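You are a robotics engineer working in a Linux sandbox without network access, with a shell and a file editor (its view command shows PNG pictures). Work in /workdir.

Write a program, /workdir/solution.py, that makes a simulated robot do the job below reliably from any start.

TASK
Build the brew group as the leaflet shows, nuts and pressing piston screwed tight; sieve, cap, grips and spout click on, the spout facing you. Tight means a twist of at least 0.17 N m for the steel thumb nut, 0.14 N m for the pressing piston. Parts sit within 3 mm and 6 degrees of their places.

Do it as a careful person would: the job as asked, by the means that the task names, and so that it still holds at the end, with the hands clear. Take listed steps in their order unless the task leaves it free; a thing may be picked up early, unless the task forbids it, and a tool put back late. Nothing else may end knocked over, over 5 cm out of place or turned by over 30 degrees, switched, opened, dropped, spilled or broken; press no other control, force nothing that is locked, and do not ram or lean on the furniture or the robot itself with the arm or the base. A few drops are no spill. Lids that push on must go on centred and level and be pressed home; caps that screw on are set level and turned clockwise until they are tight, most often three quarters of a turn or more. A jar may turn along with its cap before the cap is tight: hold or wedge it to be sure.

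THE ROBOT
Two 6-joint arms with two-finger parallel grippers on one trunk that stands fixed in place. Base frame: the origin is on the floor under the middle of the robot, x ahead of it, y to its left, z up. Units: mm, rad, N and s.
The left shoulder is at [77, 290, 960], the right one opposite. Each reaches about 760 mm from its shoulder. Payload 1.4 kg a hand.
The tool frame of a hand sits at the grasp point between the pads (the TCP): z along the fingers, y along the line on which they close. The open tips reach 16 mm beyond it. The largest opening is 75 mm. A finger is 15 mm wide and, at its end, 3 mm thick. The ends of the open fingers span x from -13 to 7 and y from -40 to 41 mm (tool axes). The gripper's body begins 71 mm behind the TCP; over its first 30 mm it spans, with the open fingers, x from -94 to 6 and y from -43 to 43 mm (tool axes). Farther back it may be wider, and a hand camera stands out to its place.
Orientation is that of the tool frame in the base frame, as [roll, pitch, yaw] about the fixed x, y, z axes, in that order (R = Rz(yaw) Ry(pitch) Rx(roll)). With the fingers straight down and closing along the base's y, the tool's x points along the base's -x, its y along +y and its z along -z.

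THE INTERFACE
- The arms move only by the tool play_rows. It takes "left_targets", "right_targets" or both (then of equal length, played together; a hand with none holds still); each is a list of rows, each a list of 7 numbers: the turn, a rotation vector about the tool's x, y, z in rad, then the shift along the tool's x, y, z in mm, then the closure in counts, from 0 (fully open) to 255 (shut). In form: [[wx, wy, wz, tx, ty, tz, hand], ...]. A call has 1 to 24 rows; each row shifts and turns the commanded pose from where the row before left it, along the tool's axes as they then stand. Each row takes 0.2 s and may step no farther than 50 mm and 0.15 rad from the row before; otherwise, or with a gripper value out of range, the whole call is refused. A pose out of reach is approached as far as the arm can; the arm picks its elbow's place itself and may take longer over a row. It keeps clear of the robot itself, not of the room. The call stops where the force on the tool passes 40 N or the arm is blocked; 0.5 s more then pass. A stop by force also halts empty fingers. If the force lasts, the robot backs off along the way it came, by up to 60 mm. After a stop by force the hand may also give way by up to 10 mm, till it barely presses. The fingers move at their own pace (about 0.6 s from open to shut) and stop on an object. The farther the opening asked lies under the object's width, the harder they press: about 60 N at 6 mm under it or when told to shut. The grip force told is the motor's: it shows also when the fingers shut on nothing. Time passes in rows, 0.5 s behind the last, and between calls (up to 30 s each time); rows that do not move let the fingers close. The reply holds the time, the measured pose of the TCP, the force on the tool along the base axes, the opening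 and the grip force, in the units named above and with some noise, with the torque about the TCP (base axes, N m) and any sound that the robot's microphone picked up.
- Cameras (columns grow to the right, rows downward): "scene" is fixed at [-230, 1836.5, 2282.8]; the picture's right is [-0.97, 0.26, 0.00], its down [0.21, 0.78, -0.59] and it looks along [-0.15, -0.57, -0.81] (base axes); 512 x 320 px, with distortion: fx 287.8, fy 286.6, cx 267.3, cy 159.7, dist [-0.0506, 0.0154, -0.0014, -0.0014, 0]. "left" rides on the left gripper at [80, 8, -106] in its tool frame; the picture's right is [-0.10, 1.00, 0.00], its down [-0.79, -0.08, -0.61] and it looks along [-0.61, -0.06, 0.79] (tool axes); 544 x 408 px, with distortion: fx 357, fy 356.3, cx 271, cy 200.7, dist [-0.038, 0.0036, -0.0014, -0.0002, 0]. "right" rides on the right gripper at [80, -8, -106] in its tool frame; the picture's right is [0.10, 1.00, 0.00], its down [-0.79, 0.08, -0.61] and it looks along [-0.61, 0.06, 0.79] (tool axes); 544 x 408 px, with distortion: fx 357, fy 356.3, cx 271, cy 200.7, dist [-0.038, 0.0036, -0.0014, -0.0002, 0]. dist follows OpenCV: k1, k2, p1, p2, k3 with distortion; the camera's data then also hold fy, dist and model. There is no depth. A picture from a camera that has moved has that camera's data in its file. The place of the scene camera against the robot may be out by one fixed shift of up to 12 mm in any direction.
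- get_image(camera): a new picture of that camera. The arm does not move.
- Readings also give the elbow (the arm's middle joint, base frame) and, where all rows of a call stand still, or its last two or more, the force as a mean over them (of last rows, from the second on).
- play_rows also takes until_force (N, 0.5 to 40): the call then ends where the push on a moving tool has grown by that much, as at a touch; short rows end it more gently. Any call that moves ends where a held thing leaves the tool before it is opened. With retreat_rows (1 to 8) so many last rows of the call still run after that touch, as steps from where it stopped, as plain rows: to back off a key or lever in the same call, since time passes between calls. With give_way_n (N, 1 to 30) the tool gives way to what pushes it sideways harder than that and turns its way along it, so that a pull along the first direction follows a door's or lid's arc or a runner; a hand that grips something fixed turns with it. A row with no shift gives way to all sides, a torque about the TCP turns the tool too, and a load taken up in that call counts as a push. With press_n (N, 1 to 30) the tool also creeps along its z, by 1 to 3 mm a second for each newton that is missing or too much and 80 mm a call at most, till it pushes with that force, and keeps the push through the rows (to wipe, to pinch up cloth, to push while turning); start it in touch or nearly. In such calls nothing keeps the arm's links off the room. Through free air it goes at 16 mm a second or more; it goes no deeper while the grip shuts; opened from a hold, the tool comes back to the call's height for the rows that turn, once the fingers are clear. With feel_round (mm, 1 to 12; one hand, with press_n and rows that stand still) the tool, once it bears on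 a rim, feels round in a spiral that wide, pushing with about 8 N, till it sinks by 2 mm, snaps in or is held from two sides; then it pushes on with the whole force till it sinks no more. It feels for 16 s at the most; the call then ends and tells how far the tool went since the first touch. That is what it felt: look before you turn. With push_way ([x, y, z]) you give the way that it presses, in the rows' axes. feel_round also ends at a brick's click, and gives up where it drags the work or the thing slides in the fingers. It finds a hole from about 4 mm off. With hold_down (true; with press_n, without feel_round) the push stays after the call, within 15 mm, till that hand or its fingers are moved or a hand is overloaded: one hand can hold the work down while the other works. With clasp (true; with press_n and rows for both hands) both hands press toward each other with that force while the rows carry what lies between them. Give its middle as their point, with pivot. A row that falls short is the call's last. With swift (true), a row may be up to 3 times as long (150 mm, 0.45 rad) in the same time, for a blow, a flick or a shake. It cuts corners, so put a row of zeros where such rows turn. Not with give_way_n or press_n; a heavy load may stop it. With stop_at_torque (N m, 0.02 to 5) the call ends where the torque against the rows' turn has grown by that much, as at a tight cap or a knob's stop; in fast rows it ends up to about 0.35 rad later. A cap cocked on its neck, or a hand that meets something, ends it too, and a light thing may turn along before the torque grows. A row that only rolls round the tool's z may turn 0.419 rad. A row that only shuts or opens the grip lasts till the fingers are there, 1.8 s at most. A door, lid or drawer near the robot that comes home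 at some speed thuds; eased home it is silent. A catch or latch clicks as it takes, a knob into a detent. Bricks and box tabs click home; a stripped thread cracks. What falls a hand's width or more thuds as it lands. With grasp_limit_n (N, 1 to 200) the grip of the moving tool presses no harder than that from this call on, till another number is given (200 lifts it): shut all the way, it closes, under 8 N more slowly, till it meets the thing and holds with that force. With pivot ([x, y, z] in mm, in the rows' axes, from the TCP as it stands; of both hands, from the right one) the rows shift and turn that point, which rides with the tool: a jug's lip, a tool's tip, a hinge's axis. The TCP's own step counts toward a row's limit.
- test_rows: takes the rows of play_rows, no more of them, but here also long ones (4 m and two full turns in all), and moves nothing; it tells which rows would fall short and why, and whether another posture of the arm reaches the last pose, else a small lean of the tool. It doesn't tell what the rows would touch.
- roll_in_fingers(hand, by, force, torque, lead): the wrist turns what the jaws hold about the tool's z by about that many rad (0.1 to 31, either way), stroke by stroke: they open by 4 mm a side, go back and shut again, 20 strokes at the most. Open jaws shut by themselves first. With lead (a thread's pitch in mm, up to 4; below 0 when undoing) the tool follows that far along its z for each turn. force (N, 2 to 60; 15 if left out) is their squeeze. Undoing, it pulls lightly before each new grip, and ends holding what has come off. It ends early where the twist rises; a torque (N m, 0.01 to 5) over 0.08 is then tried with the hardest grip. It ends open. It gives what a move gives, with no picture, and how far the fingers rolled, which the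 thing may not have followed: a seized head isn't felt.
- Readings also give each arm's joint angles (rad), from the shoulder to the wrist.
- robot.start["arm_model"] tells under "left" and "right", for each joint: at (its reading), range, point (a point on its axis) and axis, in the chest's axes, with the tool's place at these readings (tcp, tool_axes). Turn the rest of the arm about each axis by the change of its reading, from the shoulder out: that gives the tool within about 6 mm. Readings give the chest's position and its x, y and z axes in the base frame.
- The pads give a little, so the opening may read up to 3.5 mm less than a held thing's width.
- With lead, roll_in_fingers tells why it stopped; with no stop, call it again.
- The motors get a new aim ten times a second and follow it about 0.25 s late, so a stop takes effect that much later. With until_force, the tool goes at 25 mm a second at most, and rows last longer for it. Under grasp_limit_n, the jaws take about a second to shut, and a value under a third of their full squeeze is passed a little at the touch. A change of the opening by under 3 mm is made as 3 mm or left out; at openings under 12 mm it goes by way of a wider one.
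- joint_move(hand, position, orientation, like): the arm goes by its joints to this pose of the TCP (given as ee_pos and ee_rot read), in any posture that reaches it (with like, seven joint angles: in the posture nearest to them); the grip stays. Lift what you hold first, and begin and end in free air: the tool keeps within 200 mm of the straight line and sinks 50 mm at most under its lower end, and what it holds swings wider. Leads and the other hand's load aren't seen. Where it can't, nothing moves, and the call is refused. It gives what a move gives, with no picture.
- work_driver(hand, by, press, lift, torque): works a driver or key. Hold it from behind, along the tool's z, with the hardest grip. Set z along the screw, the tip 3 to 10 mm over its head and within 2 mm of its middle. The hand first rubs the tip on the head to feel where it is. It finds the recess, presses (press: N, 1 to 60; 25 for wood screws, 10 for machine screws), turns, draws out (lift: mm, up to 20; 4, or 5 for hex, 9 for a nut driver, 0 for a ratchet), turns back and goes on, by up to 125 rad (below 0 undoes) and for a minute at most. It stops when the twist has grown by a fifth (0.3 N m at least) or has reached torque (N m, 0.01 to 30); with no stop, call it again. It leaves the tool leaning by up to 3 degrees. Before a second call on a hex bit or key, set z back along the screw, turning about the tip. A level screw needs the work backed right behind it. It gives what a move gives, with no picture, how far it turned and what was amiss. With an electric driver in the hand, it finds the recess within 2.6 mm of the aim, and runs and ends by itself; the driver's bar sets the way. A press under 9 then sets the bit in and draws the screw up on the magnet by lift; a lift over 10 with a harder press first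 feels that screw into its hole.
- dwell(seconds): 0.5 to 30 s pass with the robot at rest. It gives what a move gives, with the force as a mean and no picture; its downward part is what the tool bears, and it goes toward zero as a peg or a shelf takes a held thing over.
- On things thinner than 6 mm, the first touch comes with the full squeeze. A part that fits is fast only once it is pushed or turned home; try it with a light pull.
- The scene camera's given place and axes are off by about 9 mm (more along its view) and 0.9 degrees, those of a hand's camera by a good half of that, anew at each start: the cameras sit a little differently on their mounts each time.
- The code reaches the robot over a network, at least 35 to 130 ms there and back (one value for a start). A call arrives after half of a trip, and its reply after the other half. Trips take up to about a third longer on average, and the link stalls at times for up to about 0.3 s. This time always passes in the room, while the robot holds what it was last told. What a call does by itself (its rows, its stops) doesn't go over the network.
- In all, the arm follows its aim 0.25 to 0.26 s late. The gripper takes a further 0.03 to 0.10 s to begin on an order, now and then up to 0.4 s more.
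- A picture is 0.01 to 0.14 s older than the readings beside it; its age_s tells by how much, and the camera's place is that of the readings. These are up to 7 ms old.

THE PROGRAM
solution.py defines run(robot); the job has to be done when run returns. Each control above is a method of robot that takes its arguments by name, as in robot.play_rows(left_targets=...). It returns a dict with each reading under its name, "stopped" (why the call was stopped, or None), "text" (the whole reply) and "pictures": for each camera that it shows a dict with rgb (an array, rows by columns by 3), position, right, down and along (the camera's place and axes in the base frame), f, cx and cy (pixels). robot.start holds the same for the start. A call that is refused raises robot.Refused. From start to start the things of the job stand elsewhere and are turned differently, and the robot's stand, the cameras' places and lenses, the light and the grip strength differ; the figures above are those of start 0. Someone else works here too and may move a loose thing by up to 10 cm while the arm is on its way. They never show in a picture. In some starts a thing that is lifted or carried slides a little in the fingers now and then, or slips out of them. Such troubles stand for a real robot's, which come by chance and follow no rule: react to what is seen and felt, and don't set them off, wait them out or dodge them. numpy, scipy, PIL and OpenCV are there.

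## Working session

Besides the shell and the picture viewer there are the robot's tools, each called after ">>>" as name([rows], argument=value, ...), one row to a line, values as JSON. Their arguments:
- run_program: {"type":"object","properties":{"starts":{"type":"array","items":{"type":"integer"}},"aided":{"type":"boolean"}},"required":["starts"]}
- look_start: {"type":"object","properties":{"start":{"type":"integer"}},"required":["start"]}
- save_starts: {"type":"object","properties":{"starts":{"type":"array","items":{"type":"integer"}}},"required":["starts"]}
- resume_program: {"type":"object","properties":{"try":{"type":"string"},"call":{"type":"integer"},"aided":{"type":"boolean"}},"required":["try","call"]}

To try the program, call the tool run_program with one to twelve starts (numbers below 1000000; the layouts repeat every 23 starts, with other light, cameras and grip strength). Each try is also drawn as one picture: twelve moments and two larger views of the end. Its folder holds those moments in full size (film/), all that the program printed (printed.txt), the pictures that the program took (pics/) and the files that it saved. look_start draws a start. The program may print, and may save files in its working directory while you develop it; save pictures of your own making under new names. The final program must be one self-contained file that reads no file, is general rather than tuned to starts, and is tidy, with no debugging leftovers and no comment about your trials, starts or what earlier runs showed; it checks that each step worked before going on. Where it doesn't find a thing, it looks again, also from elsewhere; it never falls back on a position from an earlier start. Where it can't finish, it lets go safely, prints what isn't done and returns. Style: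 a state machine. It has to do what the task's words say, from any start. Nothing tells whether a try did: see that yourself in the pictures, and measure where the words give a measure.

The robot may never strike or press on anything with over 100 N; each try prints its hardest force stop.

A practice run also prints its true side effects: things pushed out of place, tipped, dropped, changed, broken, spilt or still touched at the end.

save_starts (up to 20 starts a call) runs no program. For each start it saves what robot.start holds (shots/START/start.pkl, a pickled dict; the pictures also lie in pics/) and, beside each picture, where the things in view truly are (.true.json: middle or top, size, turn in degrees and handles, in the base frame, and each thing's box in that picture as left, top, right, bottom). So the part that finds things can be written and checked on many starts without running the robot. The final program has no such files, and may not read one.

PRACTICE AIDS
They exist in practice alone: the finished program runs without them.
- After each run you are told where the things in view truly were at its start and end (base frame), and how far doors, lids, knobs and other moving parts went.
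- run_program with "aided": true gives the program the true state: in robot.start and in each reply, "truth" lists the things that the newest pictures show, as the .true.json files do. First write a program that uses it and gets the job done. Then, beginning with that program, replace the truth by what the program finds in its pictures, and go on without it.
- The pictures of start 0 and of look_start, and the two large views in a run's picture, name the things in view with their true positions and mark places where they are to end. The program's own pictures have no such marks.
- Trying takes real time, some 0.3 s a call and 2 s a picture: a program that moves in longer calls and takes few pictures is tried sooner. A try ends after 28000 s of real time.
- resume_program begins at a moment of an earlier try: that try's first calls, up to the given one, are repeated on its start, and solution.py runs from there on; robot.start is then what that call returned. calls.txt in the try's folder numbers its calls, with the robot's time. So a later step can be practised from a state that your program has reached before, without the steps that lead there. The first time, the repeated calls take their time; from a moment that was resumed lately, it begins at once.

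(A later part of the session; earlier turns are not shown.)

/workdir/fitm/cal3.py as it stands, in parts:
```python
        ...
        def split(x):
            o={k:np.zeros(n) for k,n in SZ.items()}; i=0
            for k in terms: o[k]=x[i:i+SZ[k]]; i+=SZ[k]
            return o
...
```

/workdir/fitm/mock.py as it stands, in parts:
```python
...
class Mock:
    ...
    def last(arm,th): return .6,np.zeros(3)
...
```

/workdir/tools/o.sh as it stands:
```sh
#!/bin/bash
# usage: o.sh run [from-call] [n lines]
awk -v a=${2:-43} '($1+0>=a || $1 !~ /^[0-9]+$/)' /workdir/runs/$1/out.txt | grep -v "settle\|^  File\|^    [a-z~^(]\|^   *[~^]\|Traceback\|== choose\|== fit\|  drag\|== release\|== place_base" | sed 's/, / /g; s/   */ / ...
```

>>> run_program(starts=[6,10,11,12,13,14,15,17,18,19], aided=true)

```text
start 6: the program ran to its end; ended at 1901 s after 819 calls; force stops 0; side effects: bg plunger is still touched; picture: runs/028_start6/film.png
truly, at the start (base frame, mm): brew group base middle [590.0, 129.0, 810.0], turned 165.0 degrees; ejector piston middle [371.0, 357.0, 770.0], turned 175.0 degrees; locking pin middle [518.0, 552.0, 755.0], turned 107.0 degrees; piston ring middle [358.0, 448.0, 758.0], turned -84.0 degrees; brew cylinder middle [468.0, 345.0, 770.0], turned -27.0 degrees; long spring middle [448.0, 452.0, 777.0], turned -84.0 degrees; side frame middle [553.0, 459.0, 801.0], turned -84.0 degrees; long spring middle [442.0, 512.0, 777.0], turned -84.0 degrees; side frame middle [562.0, 369.0, 801.0], turned -84.0 degrees; head plate middle [592.0, -90.0, 763.0], turned -89.0 degrees; valve plunger middle [382.0, -193.0, 763.0], turned 89.0 degrees; coffee sieve middle [351.0, 518.0, 758.0], turned -84.0 degrees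; steel thumb nut middle [479.0, -36.0, 755.0], turned -5.0 degrees; steel thumb nut middle [502.0, -87.0, 755.0], turned -89.0 degrees; pressing piston middle [488.0, -226.0, 778.0], turned 109.0 degrees; valve cap middle [422.0, -190.0, 760.0], turned 144.0 degrees
truly, at the end (base frame, mm): brew group base middle [373.0, 138.0, 810.0], turned -91.0 degrees; side frame middle [374.0, 194.0, 809.0], turned -91.0 degrees; head plate middle [373.0, 138.0, 869.0], turned -91.0 degrees; valve plunger middle [452.0, 314.0, 763.0], turned 144.0 degrees; valve cap middle [422.0, -190.0, 760.0], turned 144.0 degrees; release grip middle [410.0, -234.0, 755.0], turned 79.0 degrees; brew group parts board middle [465.0, 429.0, 755.0], turned -84.0 degrees; panel dial rack middle [621.0, 655.0, 749.0], turned -90.0 degrees; brew group leaflet middle [822.0, 132.0, 873.0], turned -88.0 degrees; brew group fittings board middle [493.0, -127.0, 748.0], turned -89.0 degrees

start 10: the program ran to its end; ended at 1837 s after 839 calls; force stops 0; side effects: none; picture: runs/028_start10/film.png
truly, at the start (base frame, mm): brew group base middle [585.0, 3.0, 810.0], turned -78.0 degrees; ejector piston middle [391.0, 218.0, 770.0], turned -112.0 degrees; piston ring middle [357.0, 298.0, 758.0], turned -83.0 degrees; brew cylinder middle [459.0, 209.0, 770.0], turned -83.0 degrees; side frame middle [552.0, 311.0, 801.0], turned -83.0 degrees; long spring middle [440.0, 363.0, 777.0], turned -83.0 degrees; side frame middle [563.0, 221.0, 801.0], turned -83.0 degrees; head plate middle [601.0, -230.0, 763.0], turned 90.0 degrees; coffee sieve middle [349.0, 367.0, 758.0], turned -83.0 degrees; steel thumb nut middle [479.0, -224.0, 755.0], turned 33.0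 degrees; steel thumb nut middle [531.0, -225.0, 755.0], turned -4.0 degrees; pressing piston middle [525.0, -305.0, 778.0], turned 91.0 degrees; valve cap middle [376.0, -230.0, 760.0], turned 80.0 degrees; coffee spout middle [426.0, -355.0, 757.0], turned 152.0 degrees; release grip middle [532.0, -384.0, 755.0], turned -66.0 degrees; release grip middle [374.0, -286.0, 755.0], turned -20.0 degrees
truly, at the end (base frame, mm): brew group base middle [375.0, -4.0, 810.0], turned -88.0 degrees; locking pin middle [362.0, -10.0, 768.0], turned -88.0 degrees; brew cylinder middle [375.0, -4.0, 804.0], turned -88.0 degrees; long spring middle [376.0, -43.0, 831.0], turned -132.0 degrees; side frame middle [373.0, 52.0, 809.0], turned 92.0 degrees; side frame middle [377.0, -60.0, 809.0], turned -88.0 degrees; head plate middle [375.0, -3.0, 869.0], turned 93.0 degrees; valve plunger middle [592.0, -352.0, 763.0], turned -90.0 degrees; coffee sieve middle [375.0, -4.0, 800.0], turned 147.0 degrees; steel thumb nut middle [377.0, -44.0, 875.0], turned 85.0 degrees; steel thumb nut middle [374.0, 36.0, 875.0], turned 33.0 degrees; pressing piston middle [525.0, -305.0, 778.0], turned 91.0 degrees; valve cap middle [439.0, -241.0, 760.0], turned 75.0 degrees; coffee spout middle [426.0, -355.0, 757.0], turned 152.0 degrees; release grip middle [532.0, -384.0, 755.0], turned -66.0 degrees; release grip middle [374.0, -286.0, 755.0], turned -20.0 degrees

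start 11: the program ran to its end; ended at 420 s after 153 calls; force stops 0; side effects: none; picture: runs/028_start11/film.png
truly, at the start (base frame, mm): brew group base middle [543.0, 93.0, 810.0], turned 167.0 degrees; ejector piston middle [442.0, 243.0, 770.0], turned 165.0 degrees; locking pin middle [411.0, 322.0, 755.0], turned 120.0 degrees; piston ring middle [416.0, 395.0, 758.0], turned -86.0 degrees; brew cylinder middle [513.0, 302.0, 770.0], turned -86.0 degrees; long spring middle [506.0, 397.0, 777.0], turned -86.0 degrees; side frame middle [611.0, 400.0, 801.0], turned -86.0 degrees; long spring middle [501.0, 457.0, 777.0], turned -86.0 degrees; side frame middle [618.0, 310.0, 801.0], turned -86.0 degrees; head plate middle [698.0, -184.0, 755.0], turned 78.0 degrees; valve plunger middle [475.0, -45.0, 763.0], turned -44.0 degrees; coffee sieve middle [410.0, 465.0, 758.0], turned -86.0 degrees; steel thumb nut middle [503.0, -133.0, 755.0], turned -127.0 degrees; pressing piston middle [559.0, -281.0, 778.0], turned -44.0 degrees; release grip middle [639.0, -25.0, 747.0], turned -31.0 degrees; brew group parts board middle [523.0, 373.0, 755.0], turned -86.0 degrees
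truly, at the end (base frame, mm): brew group base middle [543.0, 93.0, 810.0], turned 167.0 degrees; brew cylinder middle [513.0, 302.0, 770.0], turned -86.0 degrees; long spring middle [506.0, 397.0, 777.0], turned -86.0 degrees; side frame middle [611.0, 400.0, 801.0], turned -86.0 degrees; side frame middle [618.0, 310.0, 801.0], turned -86.0 degrees; head plate middle [698.0, -184.0, 755.0], turned 79.0 degrees; valve plunger middle [460.0, 292.0, 763.0], turned -7.0 degrees; steel thumb nut middle [606.0, -147.0, 755.0], turned -141.0 degrees; steel thumb nut middle [503.0, -133.0, 755.0], turned -127.0 degrees; pressing piston middle [559.0, -281.0, 778.0], turned -44.0 degrees; valve cap middle [447.0, -276.0, 760.0], turned 89.0 degrees; coffee spout middle [475.0, -228.0, 757.0], turned 159.0 degrees; release grip middle [419.0, -133.0, 755.0], turned 125.0 degrees; brew group fittings board middle [539.0, -177.0, 748.0], turned -90.0 degrees; brew group parts board middle [523.0, 373.0, 755.0], turned -86.0 degrees

start 12: the program ran to its end; ended at 1963 s after 862 calls; force stops 0; side effects: bg upper is still touched; picture: runs/028_start12/film.png
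truly, at the start (base frame, mm): brew group base middle [486.0, -39.0, 810.0], turned -2.0 degrees; ejector piston middle [349.0, 44.0, 762.0], turned -129.0 degrees; locking pin middle [328.0, 263.0, 748.0], turned 71.0 degrees; piston ring middle [396.0, 271.0, 758.0], turned -91.0 degrees; brew cylinder middle [491.0, 150.0, 770.0], turned -152.0 degrees; long spring middle [486.0, 264.0, 777.0], turned -91.0 degrees; side frame middle [591.0, 257.0, 801.0], turned -91.0 degrees; long spring middle [487.0, 324.0, 777.0], turned -91.0 degrees; side frame middle [590.0, 167.0, 801.0], turned -91.0 degrees; head plate middle [591.0, -290.0, 763.0], turned -90.0 degrees; valve plunger middle [736.0, -328.0, 755.0], turned 169.0 degrees; coffee sieve middle [398.0, 341.0, 758.0], turned -91.0 degrees; steel thumb nut middle [480.0, -200.0, 755.0], turned -121.0 degrees; steel thumb nut middle [521.0, -244.0, 755.0], turned 178.0 degrees; pressing piston middle [518.0, -364.0, 778.0], turned -9.0 degrees; valve cap middle [410.0, -439.0, 760.0], turned 41.0 degrees
truly, at the end (base frame, mm): brew group base middle [375.0, -29.0, 810.0], turned -88.0 degrees; brew cylinder middle [374.0, -30.0, 804.0], turned 92.0 degrees; long spring middle [376.0, -69.0, 831.0], turned -130.0 degrees; side frame middle [373.0, 27.0, 809.0], turned -88.0 degrees; side frame middle [377.0, -85.0, 809.0], turned -88.0 degrees; head plate middle [374.0, -29.0, 869.0], turned 93.0 degrees; coffee sieve middle [375.0, -30.0, 800.0], turned 150.0 degrees; steel thumb nut middle [373.0, 11.0, 875.0], turned -66.0 degrees; steel thumb nut middle [376.0, -69.0, 875.0], turned -168.0 degrees; pressing piston middle [371.0, -28.0, 917.0], turned 93.0 degrees; valve cap middle [410.0, -439.0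, 760.0], turned 41.0 degrees; coffee spout middle [448.0, -267.0, 757.0], turned 5.0 degrees; release grip middle [361.0, -344.0, 755.0], turned 90.0 degrees; release grip middle [494.0, -337.0, 755.0], turned -179.0 degrees; brew group parts board middle [501.0, 239.0, 755.0], turned -91.0 degrees; trim ring middle [581.0, 420.0, 758.0], turned -90.0 degrees

start 13: the program ran to its end; ended at 783 s after 340 calls; force stops 0; side effects: none; picture: runs/028_start13/film.png
truly, at the start (base frame, mm): brew group base middle [490.0, 94.0, 810.0], turned 12.0 degrees; ejector piston middle [386.0, 241.0, 770.0], turned -89.0 degrees; locking pin middle [674.0, 343.0, 747.0], turned 51.0 degrees; piston ring middle [384.0, 366.0, 758.0], turned -89.0 degrees; brew cylinder middle [495.0, 282.0, 770.0], turned 61.0 degrees; long spring middle [475.0, 363.0, 777.0], turned -89.0 degrees; side frame middle [580.0, 360.0, 801.0], turned -89.0 degrees; long spring middle [474.0, 423.0, 777.0], turned -89.0 degrees; side frame middle [581.0, 270.0, 801.0], turned -89.0 degrees; head plate middle [633.0, -101.0, 757.0], turned -64.0 degrees; valve plunger middle [638.0, -317.0, 763.0], turned -86.0 degrees; coffee sieve middle [383.0, 436.0, 758.0], turned -89.0 degrees; steel thumb nut middle [494.0, -138.0, 755.0], turned -107.0 degrees; steel thumb nut middle [492.0, -206.0, 755.0], turned -33.0 degrees; pressing piston middle [462.0, -302.0, 778.0], turned -35.0 degrees; valve cap middle [337.0, -90.0, 752.0], turned -55.0 degrees
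truly, at the end (base frame, mm): brew group base middle [372.0, 46.0, 810.0], turned -88.0 degrees; ejector piston middle [372.0, 45.0, 778.0], turned -167.0 degrees; piston ring middle [586.0, -82.0, 759.0], turned 125.0 degrees; brew cylinder middle [495.0, 282.0, 770.0], turned 61.0 degrees; long spring middle [475.0, 363.0, 777.0], turned -89.0 degrees; side frame middle [580.0, 360.0, 801.0], turned -89.0 degrees; long spring middle [474.0, 423.0, 777.0], turned -89.0 degrees; side frame middle [581.0, 270.0, 801.0], turned -89.0 degrees; head plate middle [633.0, -101.0, 757.0], turned -64.0 degrees; valve plunger middle [638.0, -317.0, 763.0], turned -86.0 degrees; coffee sieve middle [383.0, 436.0, 758.0], turned -89.0 degrees; steel thumb nut middle [494.0, -138.0, 755.0], turned -107.0 degrees; steel thumb nut middle [492.0, -206.0, 755.0], turned -33.0 degrees; pressing piston middle [462.0, -302.0, 778.0], turned -35.0 degrees; valve cap middle [412.0, -183.0, 760.0], turned -75.0 degrees; coffee spout middle [334.0, -213.0, 749.0], turned -5.0 degrees

start 14: the program ran to its end; ended at 1896 s after 873 calls; force stops 0; side effects: bg cap is still touched; picture: runs/028_start14/film.png
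truly, at the start (base frame, mm): brew group base middle [556.0, 34.0, 810.0], turned -173.0 degrees; ejector piston middle [475.0, 414.0, 770.0], turned -153.0 degrees; locking pin middle [393.0, 250.0, 755.0], turned -91.0 degrees; piston ring middle [385.0, 315.0, 758.0], turned -91.0 degrees; brew cylinder middle [473.0, 213.0, 770.0], turned -91.0 degrees; side frame middle [579.0, 301.0, 801.0], turned -91.0 degrees; long spring middle [476.0, 368.0, 777.0], turned -91.0 degrees; side frame middle [578.0, 211.0, 801.0], turned -91.0 degrees; head plate middle [615.0, -291.0, 760.0], turned -71.0 degrees; valve plunger middle [390.0, -165.0, 763.0], turned 52.0 degrees; coffee sieve middle [386.0, 385.0, 758.0], turned -91.0 degrees; steel thumb nut middle [473.0, -193.0, 755.0], turned 33.0 degrees; steel thumb nut middle [522.0, -218.0, 755.0], turned -165.0 degrees; pressing piston middle [474.0, -329.0, 778.0], turned 81.0 degrees; valve cap middle [445.0, -391.0, 760.0], turned -102.0 degrees; coffee spout middle [329.0, -185.0, 749.0], turned -85.0 degrees
truly, at the end (base frame, mm): brew group base middle [374.0, -1.0, 810.0], turned -88.0 degrees; locking pin middle [361.0, -7.0, 768.0], turned -88.0 degrees; brew cylinder middle [375.0, -2.0, 804.0], turned -88.0 degrees; long spring middle [375.0, -41.0, 831.0], turned -132.0 degrees; side frame middle [372.0, 55.0, 809.0], turned -88.0 degrees; side frame middle [376.0, -57.0, 809.0], turned -88.0 degrees; head plate middle [374.0, 0.0, 869.0], turned -87.0 degrees; valve plunger middle [374.0, -1.0, 900.0], turned 58.0 degrees; coffee sieve middle [375.0, -1.0, 800.0], turned 129.0 degrees; steel thumb nut middle [373.0, 39.0, 875.0], turned 87.0 degrees; steel thumb nut middle [376.0, -41.0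, 875.0], turned -173.0 degrees; pressing piston middle [374.0, 0.0, 875.0], turned -179.0 degrees; valve cap middle [375.0, -1.0, 933.0], turned 69.0 degrees; coffee spout middle [329.0, -185.0, 749.0], turned -85.0 degrees; release grip middle [399.0, -354.0, 755.0], turned 3.0 degrees; release grip middle [411.0, -294.0, 755.0], turned 56.0 degrees

start 15: the program ran to its end; ended at 763 s after 314 calls; force stops 0; side effects: none; picture: runs/028_start15/film.png
truly, at the start (base frame, mm): brew group base middle [542.0, -2.0, 810.0], turned 85.0 degrees; ejector piston middle [392.0, 238.0, 770.0], turned 82.0 degrees; locking pin middle [587.0, 390.0, 755.0], turned -63.0 degrees; piston ring middle [426.0, 305.0, 758.0], turned -88.0 degrees; brew cylinder middle [527.0, 176.0, 770.0], turned 7.0 degrees; long spring middle [516.0, 303.0, 777.0], turned -88.0 degrees; side frame middle [621.0, 301.0, 801.0], turned -88.0 degrees; long spring middle [514.0, 363.0, 777.0], turned -88.0 degrees; side frame middle [623.0, 211.0, 801.0], turned -88.0 degrees; head plate middle [635.0, -233.0, 763.0], turned -86.0 degrees; coffee sieve middle [423.0, 375.0, 758.0], turned -88.0 degrees; pressing piston middle [623.0, -362.0, 778.0], turned 23.0 degrees; valve cap middle [474.0, -281.0, 760.0], turned -49.0 degrees; coffee spout middle [430.0, -385.0, 757.0], turned 154.0 degrees; release grip middle [497.0, -138.0, 754.0], turned -7.0 degrees; release grip middle [432.0, -196.0, 755.0], turned 148.0 degrees
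truly, at the end (base frame, mm): brew group base middle [407.0, 1.0, 810.0], turned -88.0 degrees; ejector piston middle [407.0, 0.0, 778.0], turned 5.0 degrees; locking pin middle [394.0, -6.0, 768.0], turned -88.0 degrees; brew cylinder middle [527.0, 176.0, 770.0], turned 7.0 degrees; side frame middle [620.0, 301.0, 801.0], turned -88.0 degrees; side frame middle [623.0, 211.0, 801.0], turned -88.0 degrees; head plate middle [635.0, -233.0, 763.0], turned -86.0 degrees; valve plunger middle [625.0, -140.0, 763.0], turned 94.0 degrees; steel thumb nut middle [529.0, -218.0, 755.0], turned -122.0 degrees; pressing piston middle [623.0, -362.0, 778.0], turned 23.0 degrees; valve cap middle [474.0, -281.0, 760.0], turned -49.0 degrees; coffee spout middle [430.0, -385.0, 757.0], turned 154.0 degrees; release grip middle [418.0, -258.0, 755.0], turned -120.0 degrees; release grip middle [432.0, -196.0, 755.0], turned 148.0 degrees; brew group parts board middle [531.0, 278.0, 755.0], turned -88.0 degrees; brew group fittings board middle [538.0, -275.0, 748.0], turned -86.0 degrees

start 17: the program ran to its end; ended at 779 s after 353 calls; force stops 0; side effects: none; picture: runs/028_start17/film.png
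truly, at the start (base frame, mm): brew group base middle [526.0, 109.0, 810.0], turned -59.0 degrees; ejector piston middle [371.0, 231.0, 762.0], turned -91.0 degrees; locking pin middle [385.0, 356.0, 755.0], turned -91.0 degrees; piston ring middle [376.0, 421.0, 758.0], turned -91.0 degrees; brew cylinder middle [465.0, 320.0, 770.0], turned -91.0 degrees; long spring middle [466.0, 415.0, 777.0], turned -91.0 degrees; side frame middle [571.0, 409.0, 801.0], turned -91.0 degrees; long spring middle [467.0, 475.0, 777.0], turned -91.0 degrees; side frame middle [570.0, 319.0, 801.0], turned -91.0 degrees; head plate middle [628.0, -228.0, 761.0], turned 77.0 degrees; valve plunger middle [391.0, -267.0, 763.0], turned 94.0 degrees; coffee sieve middle [377.0, 491.0, 758.0], turned -91.0 degrees; steel thumb nut middle [548.0, -68.0, 755.0], turned 90.0 degrees; steel thumb nut middle [553.0, -149.0, 755.0], turned 164.0 degrees; pressing piston middle [511.0, -205.0, 778.0], turned -95.0 degrees; valve cap middle [335.0, -254.0, 752.0], turned 5.0 degrees
truly, at the end (base frame, mm): brew group base middle [369.0, 92.0, 810.0], turned -91.0 degrees; brew cylinder middle [466.0, 318.0, 770.0], turned -90.0 degrees; side frame middle [571.0, 408.0, 801.0], turned -90.0 degrees; side frame middle [571.0, 318.0, 801.0], turned -90.0 degrees; head plate middle [628.0, -228.0, 761.0], turned 77.0 degrees; valve plunger middle [391.0, -267.0, 763.0], turned 94.0 degrees; coffee sieve middle [377.0, 489.0, 758.0], turned -90.0 degrees; steel thumb nut middle [548.0, -68.0, 755.0], turned 90.0 degrees; steel thumb nut middle [553.0, -149.0, 755.0], turned 164.0 degrees; pressing piston middle [511.0, -205.0, 778.0], turned -95.0 degrees; valve cap middle [335.0, -254.0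, 752.0], turned 5.0 degrees; coffee spout middle [390.0, -227.0, 757.0], turned -142.0 degrees; release grip middle [352.0, -130.0, 752.0], turned -93.0 degrees; release grip middle [433.0, -273.0, 755.0], turned -101.0 degrees; brew group parts board middle [481.0, 388.0, 755.0], turned -90.0 degrees; trim ring middle [581.0, 570.0, 758.0], turned -90.0 degrees

start 18: the program ran to its end; ended at 728 s after 295 calls; force stops 0; side effects: bg base is still touched; picture: runs/028_start18/film.png
truly, at the start (base frame, mm): brew group base middle [510.0, 7.0, 810.0], turned -179.0 degrees; ejector piston middle [295.0, 179.0, 762.0], turned 43.0 degrees; locking pin middle [310.0, 282.0, 755.0], turned -115.0 degrees; piston ring middle [336.0, 355.0, 758.0], turned -90.0 degrees; brew cylinder middle [426.0, 255.0, 770.0], turned -90.0 degrees; long spring middle [426.0, 350.0, 777.0], turned -90.0 degrees; side frame middle [531.0, 345.0, 801.0], turned -90.0 degrees; long spring middle [426.0, 410.0, 777.0], turned -90.0 degrees; side frame middle [531.0, 255.0, 801.0], turned -90.0 degrees; head plate middle [586.0, -254.0, 760.0], turned 103.0 degrees; valve plunger middle [569.0, -82.0, 755.0], turned 176.0 degrees; coffee sieve middle [336.0, 425.0, 758.0], turned -90.0 degrees; steel thumb nut middle [486.0, -149.0, 755.0], turned 77.0 degrees; steel thumb nut middle [508.0, -205.0, 755.0], turned -168.0 degrees; pressing piston middle [462.0, -311.0, 778.0], turned -18.0 degrees; valve cap middle [376.0, -180.0, 760.0], turned -36.0 degrees
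truly, at the end (base frame, mm): brew group base middle [372.0, 26.0, 810.0], turned -87.0 degrees; ejector piston middle [372.0, 26.0, 779.0], turned 68.0 degrees; locking pin middle [359.0, 19.0, 768.0], turned -88.0 degrees; piston ring middle [371.0, 25.0, 799.0], turned -71.0 degrees; brew cylinder middle [426.0, 255.0, 770.0], turned -90.0 degrees; long spring middle [426.0, 350.0, 777.0], turned -90.0 degrees; side frame middle [531.0, 345.0, 801.0], turned -90.0 degrees; long spring middle [426.0, 410.0, 777.0], turned -90.0 degrees; side frame middle [531.0, 255.0, 801.0], turned -90.0 degrees; head plate middle [586.0, -254.0, 760.0], turned 103.0 degrees; valve plunger middle [439.0, -206.0, 763.0], turned 179.0 degrees; coffee sieve middle [336.0, 425.0, 758.0], turned -90.0 degrees; steel thumb nut middle [486.0, -149.0, 755.0], turned 77.0 degrees; steel thumb nut middle [508.0, -205.0, 755.0], turned -168.0 degrees; pressing piston middle [462.0, -311.0, 778.0], turned -18.0 degrees; valve cap middle [376.0, -180.0, 760.0], turned -36.0 degrees

start 19: the program ran to its end; ended at 768 s after 320 calls; force stops 0; side effects: bg base is still touched; picture: runs/028_start19/film.png
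truly, at the start (base frame, mm): brew group base middle [571.0, 4.0, 810.0], turned 2.0 degrees; ejector piston middle [397.0, 257.0, 770.0], turned -63.0 degrees; piston ring middle [421.0, 317.0, 758.0], turned -92.0 degrees; brew cylinder middle [511.0, 168.0, 770.0], turned -32.0 degrees; side frame middle [616.0, 301.0, 801.0], turned -92.0 degrees; long spring middle [513.0, 369.0, 777.0], turned -92.0 degrees; side frame middle [613.0, 211.0, 801.0], turned -92.0 degrees; head plate middle [686.0, -280.0, 760.0], turned 21.0 degrees; valve plunger middle [449.0, -375.0, 763.0], turned -48.0 degrees; coffee sieve middle [423.0, 387.0, 758.0], turned -92.0 degrees; pressing piston middle [543.0, -345.0, 778.0], turned -121.0 degrees; valve cap middle [376.0, -294.0, 752.0], turned 112.0 degrees; release grip middle [481.0, -143.0, 755.0], turned -21.0 degrees; brew group parts board middle [525.0, 284.0, 755.0], turned -92.0 degrees; brew group fittings board middle [541.0, -271.0, 748.0], turned -89.0 degrees; trim ring middle [631.0, 470.0, 758.0], turned -90.0 degrees
truly, at the end (base frame, mm): brew group base middle [412.0, 4.0, 810.0], turned -92.0 degrees; ejector piston middle [412.0, 4.0, 779.0], turned -141.0 degrees; locking pin middle [398.0, -1.0, 768.0], turned -95.0 degrees; brew cylinder middle [496.0, 489.0, 762.0], turned 21.0 degrees; long spring middle [511.0, 309.0, 777.0], turned -92.0 degrees; side frame middle [616.0, 301.0, 801.0], turned -92.0 degrees; long spring middle [513.0, 369.0, 777.0], turned -92.0 degrees; side frame middle [613.0, 211.0, 801.0], turned -92.0 degrees; head plate middle [686.0, -280.0, 760.0], turned 21.0 degrees; valve plunger middle [449.0, -375.0, 763.0], turned -48.0 degrees; steel thumb nut middle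 [549.0, -171.0, 755.0], turned -89.0 degrees; steel thumb nut middle [545.0, -253.0, 755.0], turned -95.0 degrees; pressing piston middle [543.0, -345.0, 778.0], turned -121.0 degrees; valve cap middle [376.0, -294.0, 752.0], turned 112.0 degrees; coffee spout middle [480.0, -244.0, 757.0], turned 27.0 degrees; release grip middle [416.0, -246.0, 755.0], turned -41.0 degrees
```

```bash
cd /workdir; cat > tools/s.py <<'E'
import sys,re,glob
AB=dict(survey='S',search='SEARCH',clear_way='cw',place_base='b',fetch='f',present='p',insert='i',release='',check='',regrip='RG',screw='s',recover='REC',choose='',done='',finish='FIN')
for f in sorted(glob.glob(f'/workdir/runs/{sys.argv[1]}*/out.txt'),key=lambda f:int(f.split('start')[-1].split('/')[0])):
    out=[]; cur=None; last=''; pe=0; tr=[]
    for l in open(f):
        m=re.match(r'\s*(\d+) == (\w+) (.*?) ?cpu',l)
        if m:
            if pe: out.append(str(pe)); pe=0
            if cur is None: out.append(f' {m[3].split()[-1][:4] if "piston" not in m[3] or "ring" in m[3] else m[3][:4]}@{m[1]}:' if m[3] else ' '); cur=1
            out.append(AB.get(m[2],m[2].upper())); last=l
            if m[2]=='done': cur=None
        elif ' peck ' in l: pe+=1
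        elif 'SKIP' in l: out.append('SKIP'); cur=None
        elif 'Trouble' in l or 'Error' in l or l.startswith('The '): tr.append(l.strip()[:70])
    print(f.split('/')[-2][4:],''.join(out),pe or '','|',' '.join(last.split('cpu')[-1].split()[:3]),tr[:5])
E
python3 tools/s.py 028
```

```text
start6  ejec@0:Scwbbbbbfpi1 pin@139:ffpi6pi5 ring@248:cwbbbbbfpi1 siev@319:fpi2 cyli@349:fpi1 spri@377:fpi1 spri@405:fpi2 fram@437:fpi2 fram@467:fpi1 plat@490:fpi1 nut@520:fpi1ss nut@610:fpi2sss pres@726:fpi3s plun@795:ff  | 215 wall 4174 []
start10  ejec@0:Scwcwbbbbfpi3 pin@153:fpi1 ring@185:cwbbbbbbfpi1RG siev@284:fpi2 cyli@322:fpi1 spri@350:fpi1 spri@380:fpi1 fram@402:fpi3 fram@446:fpi3 plat@480:fpi1 nut@508:fpRECfpi1ss nut@634:fpi6pi6pi1ss pres@834:f  | 199 wall 4178 ['Trouble: the thumb nut slipped from the fingers.']
start11  ejec@0:Scwcwcwcwcw  | 99 wall 857 []
start12  ejec@0:Scwcwcwbbbbfpi3 pin@177:ffpi1 ring@218:cwbbbbbfpi3 siev@297:fpi1 cyli@322:fpi1 spri@353:fpi3 spri@386:fpRECfpi1 fram@435:fpi3 fram@470:fpi3 plat@500:fpi1RGi nut@549:fpi6pi2ss nut@682:fpRECfpi1ss pres@813:SEARCHfp  | 216 wall 4194 ['Trouble: the spring slipped from the fingers.', 'Trouble: the thumb nut is not seen over its seat.']
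start13  ejec@0:Scwcwbbbbbfpi6 pin@185:fRECSKIP ring@191:cwbbbbbfpRECfSEARCHSEARCHSEARCH  | 188 wall 1577 ['Trouble: the locking pin cannot be picked up.', 'Trouble: the piston ring slipped from the fingers.']
start14  ejec@0:Scwbbbbbfpi3 pin@157:fpi6pi1 ring@224:cwbbbbfpi1 siev@278:fpi1 cyli@302:fpi1 spri@329:fpi1 spri@353:fpi1 fram@377:fpi6 fram@432:fpi3 plat@469:fpi1RGi nut@516:fpi1ss nut@611:fRECfpi3ss pres@751:fpi3s plun@812:fpi2 cap@849:fpi 1 | 203 wall 4177 ['Trouble: the thumb nut slipped from the fingers.']
start15  ejec@0:Scwcwbbbbbbbfpi3 pin@181:ffpi2 ring@233:cwbbbbbbRECRECREC  | 164 wall 1521 ['Trouble: the base was not found.', 'Trouble: the base was not found.', 'Trouble: the base was not found.']
start17  ejec@0:Scwcwbbffpi2 pin@145:fpi1 ring@177:cwbbbbbfpi1RGRECSEARCHSEARCHSEARCH  | 153 wall 1545 ['Trouble: the left arm was held up.']
start18  ejec@0:Scwcwbbbbfpi3 pin@153:ffpi1 ring@196:cwbbbbfpi2RGRECRGRECRGREC  | 110 wall 1376 ['Trouble: the left arm was held up.', 'Trouble: the left arm was held up.', 'Trouble: the left arm was held up.']
start19  ejec@0:Scwcwcwbbbbbfpi2 pin@178:fpi1 ring@208:cwbbbbbbbbbbRECRECREC  | 177 wall 1573 ['Trouble: the base was not found.', 'Trouble: the left arm was held up.', 'Trouble: the left arm was held up.']
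```

```bash
cd /workdir; for s in 15:233 19:208; do echo "--- $s"; tools/o.sh 028_start${s%:*} ${s#*:} | cut -c1-130 | head -48; done
```

```text
--- 15:233
 233 misfit locking pin 0.63 [0.2 0.8 0.0 1.6 0.0 0.0] mine [6.2 -13.0 26.3] true [6.1 -14.0 28.0] tilt 2 z [760.0 775.0]
 233 == done locking pin cpu 134 wall 1201 pics 55 t 559 rss 345
 233 == clear_way piston ring cpu 134 wall 1202 pics 55 t 559 rss 345
 236 found base 0.66 [464.0 -14.0 810.0] yaw -82 lean 0 off [1.0 -0.0 -0.1] true yaw -82.0 tilt 0
 241 haul right [-40.6 10.9 0.0] [-31.8 -8.3 0.0] 4.3
 242 haul right [-40.6 10.9 0.0] [-40.7 5.5 0.0] 4.5
 243 haul right [-12.0 -12.0 0.0] [-9.3 -7.4 0.0] 3.8
 244 haul right [-12.0 -12.0 0.0] [-9.3 -8.2 -0.0] 4.3
 245 haul right [-12.0 -12.0 0.0] [-10.0 -9.2 0.0] 4.7
 249 found base 0.62 [427.0 -16.0 810.0] yaw -101 lean 0 off [1.9 1.6 0.0] true yaw -101.0 tilt 0
 254 haul left [-19.8 19.8 0.0] [-17.8 12.5 0.0] 4.1
 255 haul left [-19.8 19.8 0.0] [-16.4 14.1 0.0] 4.9
 256 haul left [-19.8 19.8 0.0] [-18.7 14.5 0.0] 5.4
 257 haul left [-4.0 0.0 0.0] [-2.9 -1.1 0.0] 3.9
 261 found base 0.65 [413.0 -4.0 810.0] yaw -90 lean 0 off [2.1 -0.1 0.1] true yaw -90.0 tilt 0
 265 haul left [-4.0 0.0 0.0] [0.16 -0.21 0.0] 4.2
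 266 haul left [-4.0 0.0 0.0] [-1.1 -1.2 0.0] 5.6
 267 haul left [-4.0 0.0 0.0] [-0.52 -0.14 0.0] 7.0
 268 haul left [-4.0 0.0 0.0] [-3.2 -2.0 0.0] 7.1
 272 found base 0.66 [412.0 -5.0 810.0] yaw -90 lean 0 off [1.6 -0.5 0.0] true yaw -90.0 tilt 0
 276 haul left [-2.3 8.7 0.0] [2.1 3.2 0.0] 6.7
 277 haul left [-2.3 8.7 0.0] [-1.3 2.7 0.0] 8.5
 278 haul left [-2.3 8.7 0.0] [0.3 4.9 0.0] 9.0
 279 haul left [-2.3 8.7 0.0] [-2.6 7.4 0.0] 9.1
 283 found base 0.59 [410.0 -0.0 810.0] yaw -89 lean 0 off [2.7 -1.0 -0.2] true yaw -88.0 tilt 0
 287 haul left [1.0 3.9 0.0] [1.9 2.5 0.0] 6.5
 291 found base 0.19 [413.0 2.0 808.0] yaw -90 lean 1 off [6.1 1.1 -1.6] true yaw -88.0 tilt 0
 293 found base 0.35 [409.0 1.0 810.0] yaw -88 lean 0 off [2.2 -0.0 -0.3] true yaw -88.0 tilt 0
 296 found base 0.36 [409.0 1.0 810.0] yaw -88 lean 0 off [2.1 0.0 -0.3] true yaw -88.0 tilt 0
Trouble: the base was not found.
 296 == recover piston ring cpu 151 wall 1440 pics 63 t 715 rss 345
 300 found base 0.24 [414.0 1.0 808.0] yaw -91 lean 1 off [6.9 0.3 -1.6] true yaw -88.0 tilt 0
 302 found base 0.35 [409.0 0.0 810.0] yaw -88 lean 0 off [1.8 -0.5 -0.2] true yaw -88.0 tilt 0
 305 found base 0.34 [409.0 1.0 810.0] yaw -88 lean 0 off [1.8 -0.4 -0.3] true yaw -88.0 tilt 0
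Trouble: the base was not found.
 305 == recover piston ring cpu 157 wall 1482 pics 66 t 739 rss 345
 309 found base 0.2 [413.0 2.0 808.0] yaw -91 lean 1 off [6.1 0.8 -1.6] true yaw -88.0 tilt 0
 311 found base 0.35 [409.0 1.0 810.0] yaw -88 lean 0 off [1.8 -0.3 -0.3] true yaw -88.0 tilt 0
 314 found base 0.35 [409.0 1.0 810.0] yaw -88 lean 0 off [1.7 -0.3 -0.2] true yaw -88.0 tilt 0
Trouble: the base was not found.
 314 == recover piston ring cpu 164 wall 1521 pics 69 t 763 rss 345
--- 19:208
 208 misfit locking pin 0.53 [0.2 0.6 0.5 1.4 0.2 0.1] mine [6.3 -13.5 26.1] true [5.8 -13.6 28.0] tilt 16 z [759.0 777.0]
 208 == done locking pin cpu 138 wall 1130 pics 53 t 482 rss 273
 208 == clear_way piston ring cpu 138 wall 1130 pics 53 t 482 rss 273
 211 found base 0.69 [468.0 -12.0 810.0] yaw -85 lean 0 off [1.3 1.1 -0.0] true yaw -85.0 tilt 0
 215 haul right [-40.6 10.9 0.0] [-33.4 -1.4 0.0] 5.8
 216 haul right [-40.6 10.9 0.0] [-40.0 6.4 0.0] 6.0
 217 haul right [-14.7 -8.5 0.0] [-8.3 -5.7 0.0] 5.0
 218 haul right [-14.7 -8.5 0.0] [-9.3 -6.1 0.0] 5.7
 219 haul right [-14.7 -8.5 0.0] [-10.9 -6.7 0.0] 6.2
 223 found base 0.64 [432.0 -14.0 810.0] yaw -108 lean 0 off [1.0 1.0 0.0] true yaw -107.0 tilt 0
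 228 haul left [-19.8 19.8 0.0] [-18.3 15.6 0.0] 4.8
 232 found base 0.58 [421.0 -3.0 810.0] yaw -98 lean 0 off [2.0 -0.6 -0.0] true yaw -97.0 tilt 0
 236 haul left [-14.7 8.5 0.0] [-10.6 7.4 0.0] 3.9
 240 found base 0.61 [414.0 4.0 810.0] yaw -93 lean 0 off [2.0 -0.4 -0.0] true yaw -92.0 tilt 0
 244 haul left [-7.8 -4.5 0.0] [-2.8 -1.2 0.0] 4.4
 245 haul left [-7.8 -4.5 0.0] [-3.9 -2.2 0.0] 5.0
 246 haul left [-7.8 -4.5 0.0] [-4.3 -2.5 0.0] 5.5
 247 haul left [-7.8 -4.5 0.0] [-4.6 -2.5 0.0] 5.9
 251 found base 0.57 [412.0 4.0 810.0] yaw -92 lean 0 off [1.8 -0.2 -0.1] true yaw -91.0 tilt 0
 255 haul left [-4.5 -7.8 0.0] [-2.7 -3.2 0.0] 4.7
 256 haul left [-4.5 -7.8 0.0] [-2.7 -3.5 0.0] 5.3
 257 haul left [-4.5 -7.8 0.0] [-2.8 -3.5 0.0] 5.8
 258 haul left [-4.5 -7.8 0.0] [-2.9 -3.5 0.0] 6.4
 262 found base 0.57 [411.0 3.0 810.0] yaw -92 lean 0 off [2.5 -0.5 -0.1] true yaw -91.0 tilt 0
 266 haul left [-4.5 -7.8 0.0] [-3.8 -3.8 0.0] 4.9
 267 haul left [-4.5 -7.8 0.0] [-3.6 -4.0 0.0] 5.4
 268 haul left [-4.5 -7.8 0.0] [-3.7 -4.0 0.0] 5.8
 269 haul left [-4.5 -7.8 0.0] [-3.9 -4.2 0.0] 6.2
 273 found base 0.58 [410.0 2.0 810.0] yaw -91 lean 0 off [2.2 -0.7 -0.1] true yaw -90.0 tilt 0
 277 haul left [-2.0 -3.5 0.0] [-1.8 -2.7 0.0] 4.4
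 281 found base 0.56 [410.0 2.0 810.0] yaw -91 lean 0 off [2.4 -0.9 -0.3] true yaw -90.0 tilt 0
 285 haul left [-2.0 -3.5 0.0] [-1.7 -2.9 0.0] 3.2
 289 found base 0.44 [413.0 2.0 808.0] yaw -93 lean 0 off [5.2 -1.4 -1.7] true yaw -90.0 tilt 0
 294 haul right [2.8 -2.8 0.0] [0.19 -0.62 0.0] 3.6
 295 haul right [2.8 -2.8 0.0] [1.5 -2.1 0.0] 3.8
 299 found base 0.05 [406.0 -13.0 797.0] yaw -109 lean 3 off [-1.5 -15.9 -13.4] true yaw -90.0 tilt 0
 301 found base 0.28 [410.0 4.0 810.0] yaw -90 lean 0 off [1.6 1.4 -0.2] true yaw -90.0 tilt 0
 304 found base 0.26 [410.0 3.0 810.0] yaw -90 lean 0 off [2.0 0.1 -0.1] true yaw -90.0 tilt 0
Trouble: the base was not found.
 304 == recover piston ring cpu 167 wall 1490 pics 65 t 716 rss 273
 308 found base 0.08 [412.0 -7.0 797.0] yaw -109 lean 3 off [3.8 -10.1 -13.4] true yaw -90.0 tilt 0
 310 found base 0.27 [410.0 2.0 810.0] yaw -90 lean 0 off [2.0 -0.9 -0.5] true yaw -90.0 tilt 0
Trouble: the left arm was held up.
 312 == recover piston ring cpu 170 wall 1531 pics 67 t 744 rss 273
 316 found base 0.08 [429.0 -12.0 797.0] yaw -92 lean 3 off [17.8 -15.8 -13.5] true yaw -92.0 tilt 0
 318 found base 0.25 [414.0 4.0 809.0] yaw -92 lean 0 off [2.9 0.2 -0.6] true yaw -92.0 tilt 0
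Trouble: the left arm was held up.
 320 == recover piston ring cpu 177 wall 1573 pics 69 t 768 rss 273
```

View /workdir/runs/028_start19/film.png

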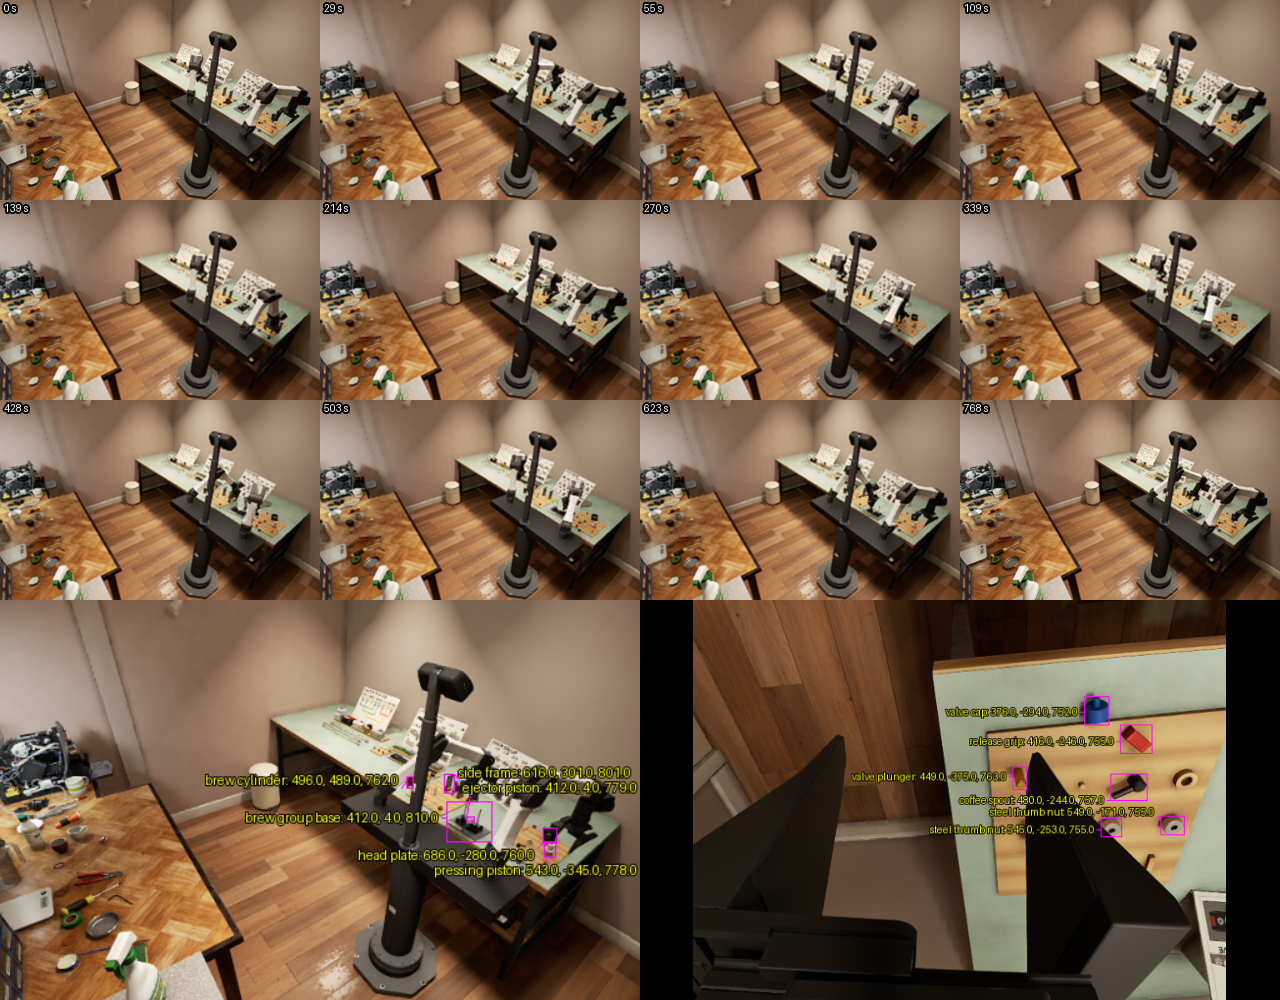

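```bash
cd /workdir; for s in 17:228 18:240 13:245 10:243; do echo "--- $s"; tools/o.sh 028_start${s%:*} ${s#*:} | grep -v "haul\|found [^p]\|found p[lr]" | cut -c1-170 | head -26; done; sed -n 308,320p runs/028_start19/calls.txt | cut -c1-100
```

```text
--- 17:228
 231 shut 4.2 5.8 0.61 [-0.0 0.13 0.76 0.2 0.03 0.0]
 232 == present piston ring cpu 97 wall 1142 pics 56 t 544 rss 276
 237 scores [0.63 0.6 0.63 0.56] hand [0.2 -1.3 0.9 3.3 -0.6 -0.5] shift [[0.05 0.57 -0.78] [-0.04 0.1 -0.18]] mine [-1.9 0.6 71.0] true [-2.0 1.0 72.0] tilt 3 z [808.0 8
 240 scores [0.63 0.51 0.6 0.52] hand [-0.1 -0.1 -1.2 -1.3 0.8 0.1] shift [[0.1 0.5 -1.1] [-0.1 -0.2 -0.5]] mine [-0.5 0.1 67.9] true [-1.0 -0.0 69.0] tilt 2 z [805.0 813
 240 == insert piston ring cpu 100 wall 1173 pics 60 t 558 rss 276
 241 over 0.11 [-0.0 -0.0] [-1.8 -1.0 4.2 -1.0 1.1 0.0]
 242 peck [0.9 0.4 -2.7 -0.4 0.2 0.1]
 244 == check piston ring cpu 100 wall 1187 pics 60 t 566 rss 276
 246 anew piston ring 0.4 [0.2 -0.8 5.1 1.3 -10.0 2.3]
 246 misfit piston ring 0.39 [-0.5 0.1 4.1 -2.9 0.4 0.1] mine [-0.6 -0.5 55.9] true [0.0 -1.0 58.0] tilt 15 z [789.0 807.0]
 251 anew piston ring 0.46 [5.0 1.1 7.8 -7.4 -2.1 -0.8]
 251 misfit piston ring 0.47 [-1.5 -1.4 6.0 3.5 7.2 0.0] mine [-1.2 -2.4 57.7] true [0.0 -1.0 58.0] tilt 15 z [789.0 807.0]
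 251 == regrip piston ring cpu 103 wall 1206 pics 64 t 577 rss 276
 259 shut 0.0 5.8 2.8 [5.3 4.4 5.1 -1.0 -0.1 0.9]
 261 == check piston ring cpu 104 wall 1240 pics 64 t 603 rss 276
 263 anew piston ring 0.56 [-3.2 -4.0 -2.1 -2.1 0.8 -9.9]
 263 misfit piston ring 0.62 [-2.1 3.5 0.3 3.2 6.2 -0.2] mine [-1.8 2.6 52.1] true [2.0 0.0 59.0] tilt 21 z [788.0 810.0]
Trouble: the left arm was held up.
 265 == recover piston ring cpu 105 wall 1252 pics 66 t 611 rss 276
 269 == check piston ring cpu 106 wall 1262 pics 67 t 618 rss 276
 271 anew piston ring 0.63 [-1.9 -1.3 1.9 -1.6 -12.2 -7.1]
 271 misfit piston ring 0.65 [1.0 0.2 6.2 0.3 20.9 0.5] mine [2.0 -0.5 57.8] true [2.0 0.0 59.0] tilt 21 z [788.0 810.0]
 275 anew piston ring 0.26 [0.0 0.2 2.7 -8.6 -7.7 -1.4]
 275 misfit piston ring 0.25 [-1.7 -2.0 7.2 7.7 13.3 -0.2] mine [-1.3 -2.9 58.7] true [2.0 0.0 59.0] tilt 21 z [788.0 810.0]
 275 == search piston ring cpu 109 wall 1280 pics 71 t 629 rss 276
 314 found piston ring 0.26 [376.0 419.0 758.0] yaw 0 lean 0 off [7.2 329.0 -41.1] true yaw -79.0 tilt 21
--- 18:240
 241 shut 4.0 5.8 1.6 [-0.0 1.1 1.5 -0.2 0.0 0.0]
 242 == present piston ring cpu 97 wall 1183 pics 57 t 613 rss 265
 247 scores [0.61 0.52 0.62 0.38] hand [-0.1 -0.9 1.2 0.9 0.4 -0.3] shift [[0.41 0.11 -0.4] [-0.2 -0.15 -0.08]] mine [0.5 1.3 71.2] true [1.1 0.9 72.0] tilt 1 z [809.0 81
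 247 == insert piston ring cpu 99 wall 1210 pics 59 t 625 rss 265
 253 over 0.74 [0.0 0.0] [-2.8 -1.0 9.4 1.4 1.2 -0.1]
 254 peck [0.6 0.4 -0.9 1.9 -0.1 -0.2]
 256 over 0.61 [-0.14 0.01] [-1.4 0.1 2.0 1.8 0.4 -0.2]
 257 peck [0.0 0.2 -1.4 1.9 -0.1 -0.2]
 259 == check piston ring cpu 99 wall 1249 pics 59 t 646 rss 265
 261 anew piston ring 0.36 [-0.5 0.0 9.8 -2.8 4.8 4.0]
 261 misfit piston ring 0.35 [1.4 -0.6 9.5 4.5 -4.4 0.1] mine [1.5 -1.1 61.3] true [0.9 -1.1 59.0] tilt 18 z [787.0 810.0]
 266 anew piston ring 0.3 [-1.8 -1.0 4.0 -10.6 -6.1 -4.7]
 266 misfit piston ring 0.31 [-1.7 3.3 5.8 13.3 12.4 -0.3] mine [-0.9 2.5 57.4] true [0.9 -1.1 59.0] tilt 18 z [787.0 810.0]
 266 == regrip piston ring cpu 103 wall 1275 pics 63 t 658 rss 265
Trouble: the left arm was held up.
 268 == recover piston ring cpu 103 wall 1290 pics 63 t 668 rss 265
 273 == check piston ring cpu 104 wall 1304 pics 64 t 676 rss 265
 275 anew piston ring 0.59 [-1.7 1.1 -0.4 -4.5 -7.2 -0.5]
 275 misfit piston ring 0.59 [0.4 0.1 6.5 12.0 12.8 0.3] mine [1.1 -0.9 58.1] true [0.9 -1.1 59.0] tilt 18 z [787.0 810.0]
 279 anew piston ring 0.53 [-1.8 2.3 -0.5 -9.4 -4.4 -1.0]
 279 misfit piston ring 0.54 [0.5 -0.0 5.5 12.7 13.7 -0.3] mine [1.3 -0.9 57.1] true [0.9 -1.1 59.0] tilt 18 z [787.0 810.0]
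 279 == regrip piston ring cpu 106 wall 1322 pics 68 t 687 rss 265
Trouble: the left arm was held up.
 281 == recover piston ring cpu 107 wall 1331 pics 68 t 697 rss 265
 286 == check piston ring cpu 107 wall 1344 pics 69 t 705 rss 265
 288 misfit piston ring 0.53 [1.1 0.1 4.9 12.8 12.0 0.5] mine [1.9 -0.9 56.5] true [0.9 -1.1 59.0] tilt 18 z [787.0 810.0]
--- 13:245
Trouble: the locking pin cannot be picked up.
 245 == present piston ring cpu 121 wall 1247 pics 55 t 600 rss 344
 246 ! left 603.9 stopped in row 14 (left hand): the held thing left the tool; the commanded pose is now the measured one ['stopped in row 14 (left hand): the held thing 
Trouble: the piston ring slipped from the fingers.
 247 == recover piston ring cpu 121 wall 1254 pics 55 t 605 rss 344
 253 == fetch piston ring cpu 121 wall 1264 pics 56 t 614 rss 344
 257 found piston ring NONE
 260 found piston ring NONE
 262 found piston ring NONE
 265 found piston ring NONE
 265 == search piston ring cpu 122 wall 1298 pics 61 t 641 rss 344
 302 found piston ring 0.27 [384.0 368.0 758.0] yaw 1 lean 0 off [-201.6 450.1 -1.0] true yaw 125.0 tilt 90
 302 == search piston ring cpu 145 wall 1417 pics 79 t 702 rss 344
 340 found piston ring 0.27 [385.0 369.0 758.0] yaw 1 lean 1 off [-201.2 451.4 -1.2] true yaw 125.0 tilt 90
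 340 == search piston ring cpu 188 wall 1577 pics 97 t 783 rss 345
--- 10:243
 243 take piston ring left 0.7 [-0.04 -0.08 0.41]
 247 shut 4.4 5.8 0.35 [0.74 -0.6 0.6 0.16 0.22 0.03]
 248 == present piston ring cpu 94 wall 1173 pics 56 t 609 rss 344
 253 scores [0.61 0.53 0.64 0.45] hand [0.1 -2.0 0.7 0.2 -0.1 -0.6] shift [[0.68 -0.12 -0.42] [-0.19 0.18 0.12]] mine [-0.3 3.8 70.7] true [-0.9 3.0 72.0] tilt 0 z [808.0
 253 == insert piston ring cpu 97 wall 1197 pics 58 t 622 rss 344
 255 over 0.13 [0.0 0.0] [-3.1 -1.1 8.5 0.7 0.6 -0.6]
 256 peck [0.3 -0.5 -1.4 1.0 -0.7 -0.6]
 258 == check piston ring cpu 97 wall 1213 pics 58 t 631 rss 344
 260 anew piston ring 0.51 [-0.3 -1.7 4.6 -3.0 14.1 7.4]
 260 misfit piston ring 0.48 [0.0 0.6 4.5 11.2 -10.1 0.4] mine [-0.2 0.1 56.2] true [0.0 0.0 57.0] tilt 14 z [789.0 806.0]
 267 anew piston ring 0.57 [0.3 -1.1 4.2 -8.2 11.7 -3.8]
 267 misfit piston ring 0.57 [0.1 0.2 4.6 10.5 -9.7 -0.3] mine [-0.1 0.1 56.3] true [0.0 0.0 57.0] tilt 14 z [789.0 806.0]
 267 == regrip piston ring cpu 101 wall 1244 pics 62 t 652 rss 344
 275 shut 0.0 5.8 2.5 [0.8 6.0 2.7 -1.3 0.4 -0.1]
 277 == check piston ring cpu 101 wall 1282 pics 62 t 677 rss 344
 279 misfit piston ring 0.42 [-0.4 -0.3 1.5 3.6 -7.8 0.2] mine [-0.8 -0.1 53.2] true [-1.0 1.0 53.0] tilt 0 z [790.0 796.0]
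 284 anew piston ring 0.51 [0.9 -3.9 -2.3 -6.0 -7.2 1.9]
 284 misfit piston ring 0.57 [0.14 0.41 0.34 0.35 -0.88 0.19] mine [-0.1 0.5 51.9] true [-1.0 1.0 53.0] tilt 0 z [790.0 796.0]
 284 == done piston ring cpu 105 wall 1310 pics 66 t 688 rss 344
 284 == fetch sieve cpu 105 wall 1310 pics 66 t 688 rss 344
 284 plan seat 1.2 left pick10 put10 w38+20 [0. 0. 0.]
 288 take sieve left 0.59 [1.2 0.6 1.4]
 291 shut 36.7 37.8 0.3 [0.28 0.27 0.03 -0.18 0.22 0.1]
 292 == present sieve cpu 107 wall 1347 pics 67 t 707 rss 344
 298 anew sieve 0.32 [0.9 -0.4 4.5 4.2 -17.3 -0.3]
 298 scores [0.69 0.39 0.57 0.35 0.33] hand [-1.0 -2.1 -4.8 -18.8 4.7 -0.5] shift [[0.7 -0.25 0.15] [-0.5 0.48 -0.71]] mine [1.7 0.7 65.0] true [-1.0 1.0 70.0] tilt 2 z [
308 730.0 s get_image
309 734.6 s play_rows
310 734.6 s get_image
311 742.3 s play_rows
312 744.4 s play_rows
313 745.4 s joint_move
314 746.1 s joint_move
315 750.2 s play_rows
316 750.3 s get_image
317 754.9 s play_rows
318 755.0 s get_image
319 766.3 s play_rows
320 768.5 s play_rows
```

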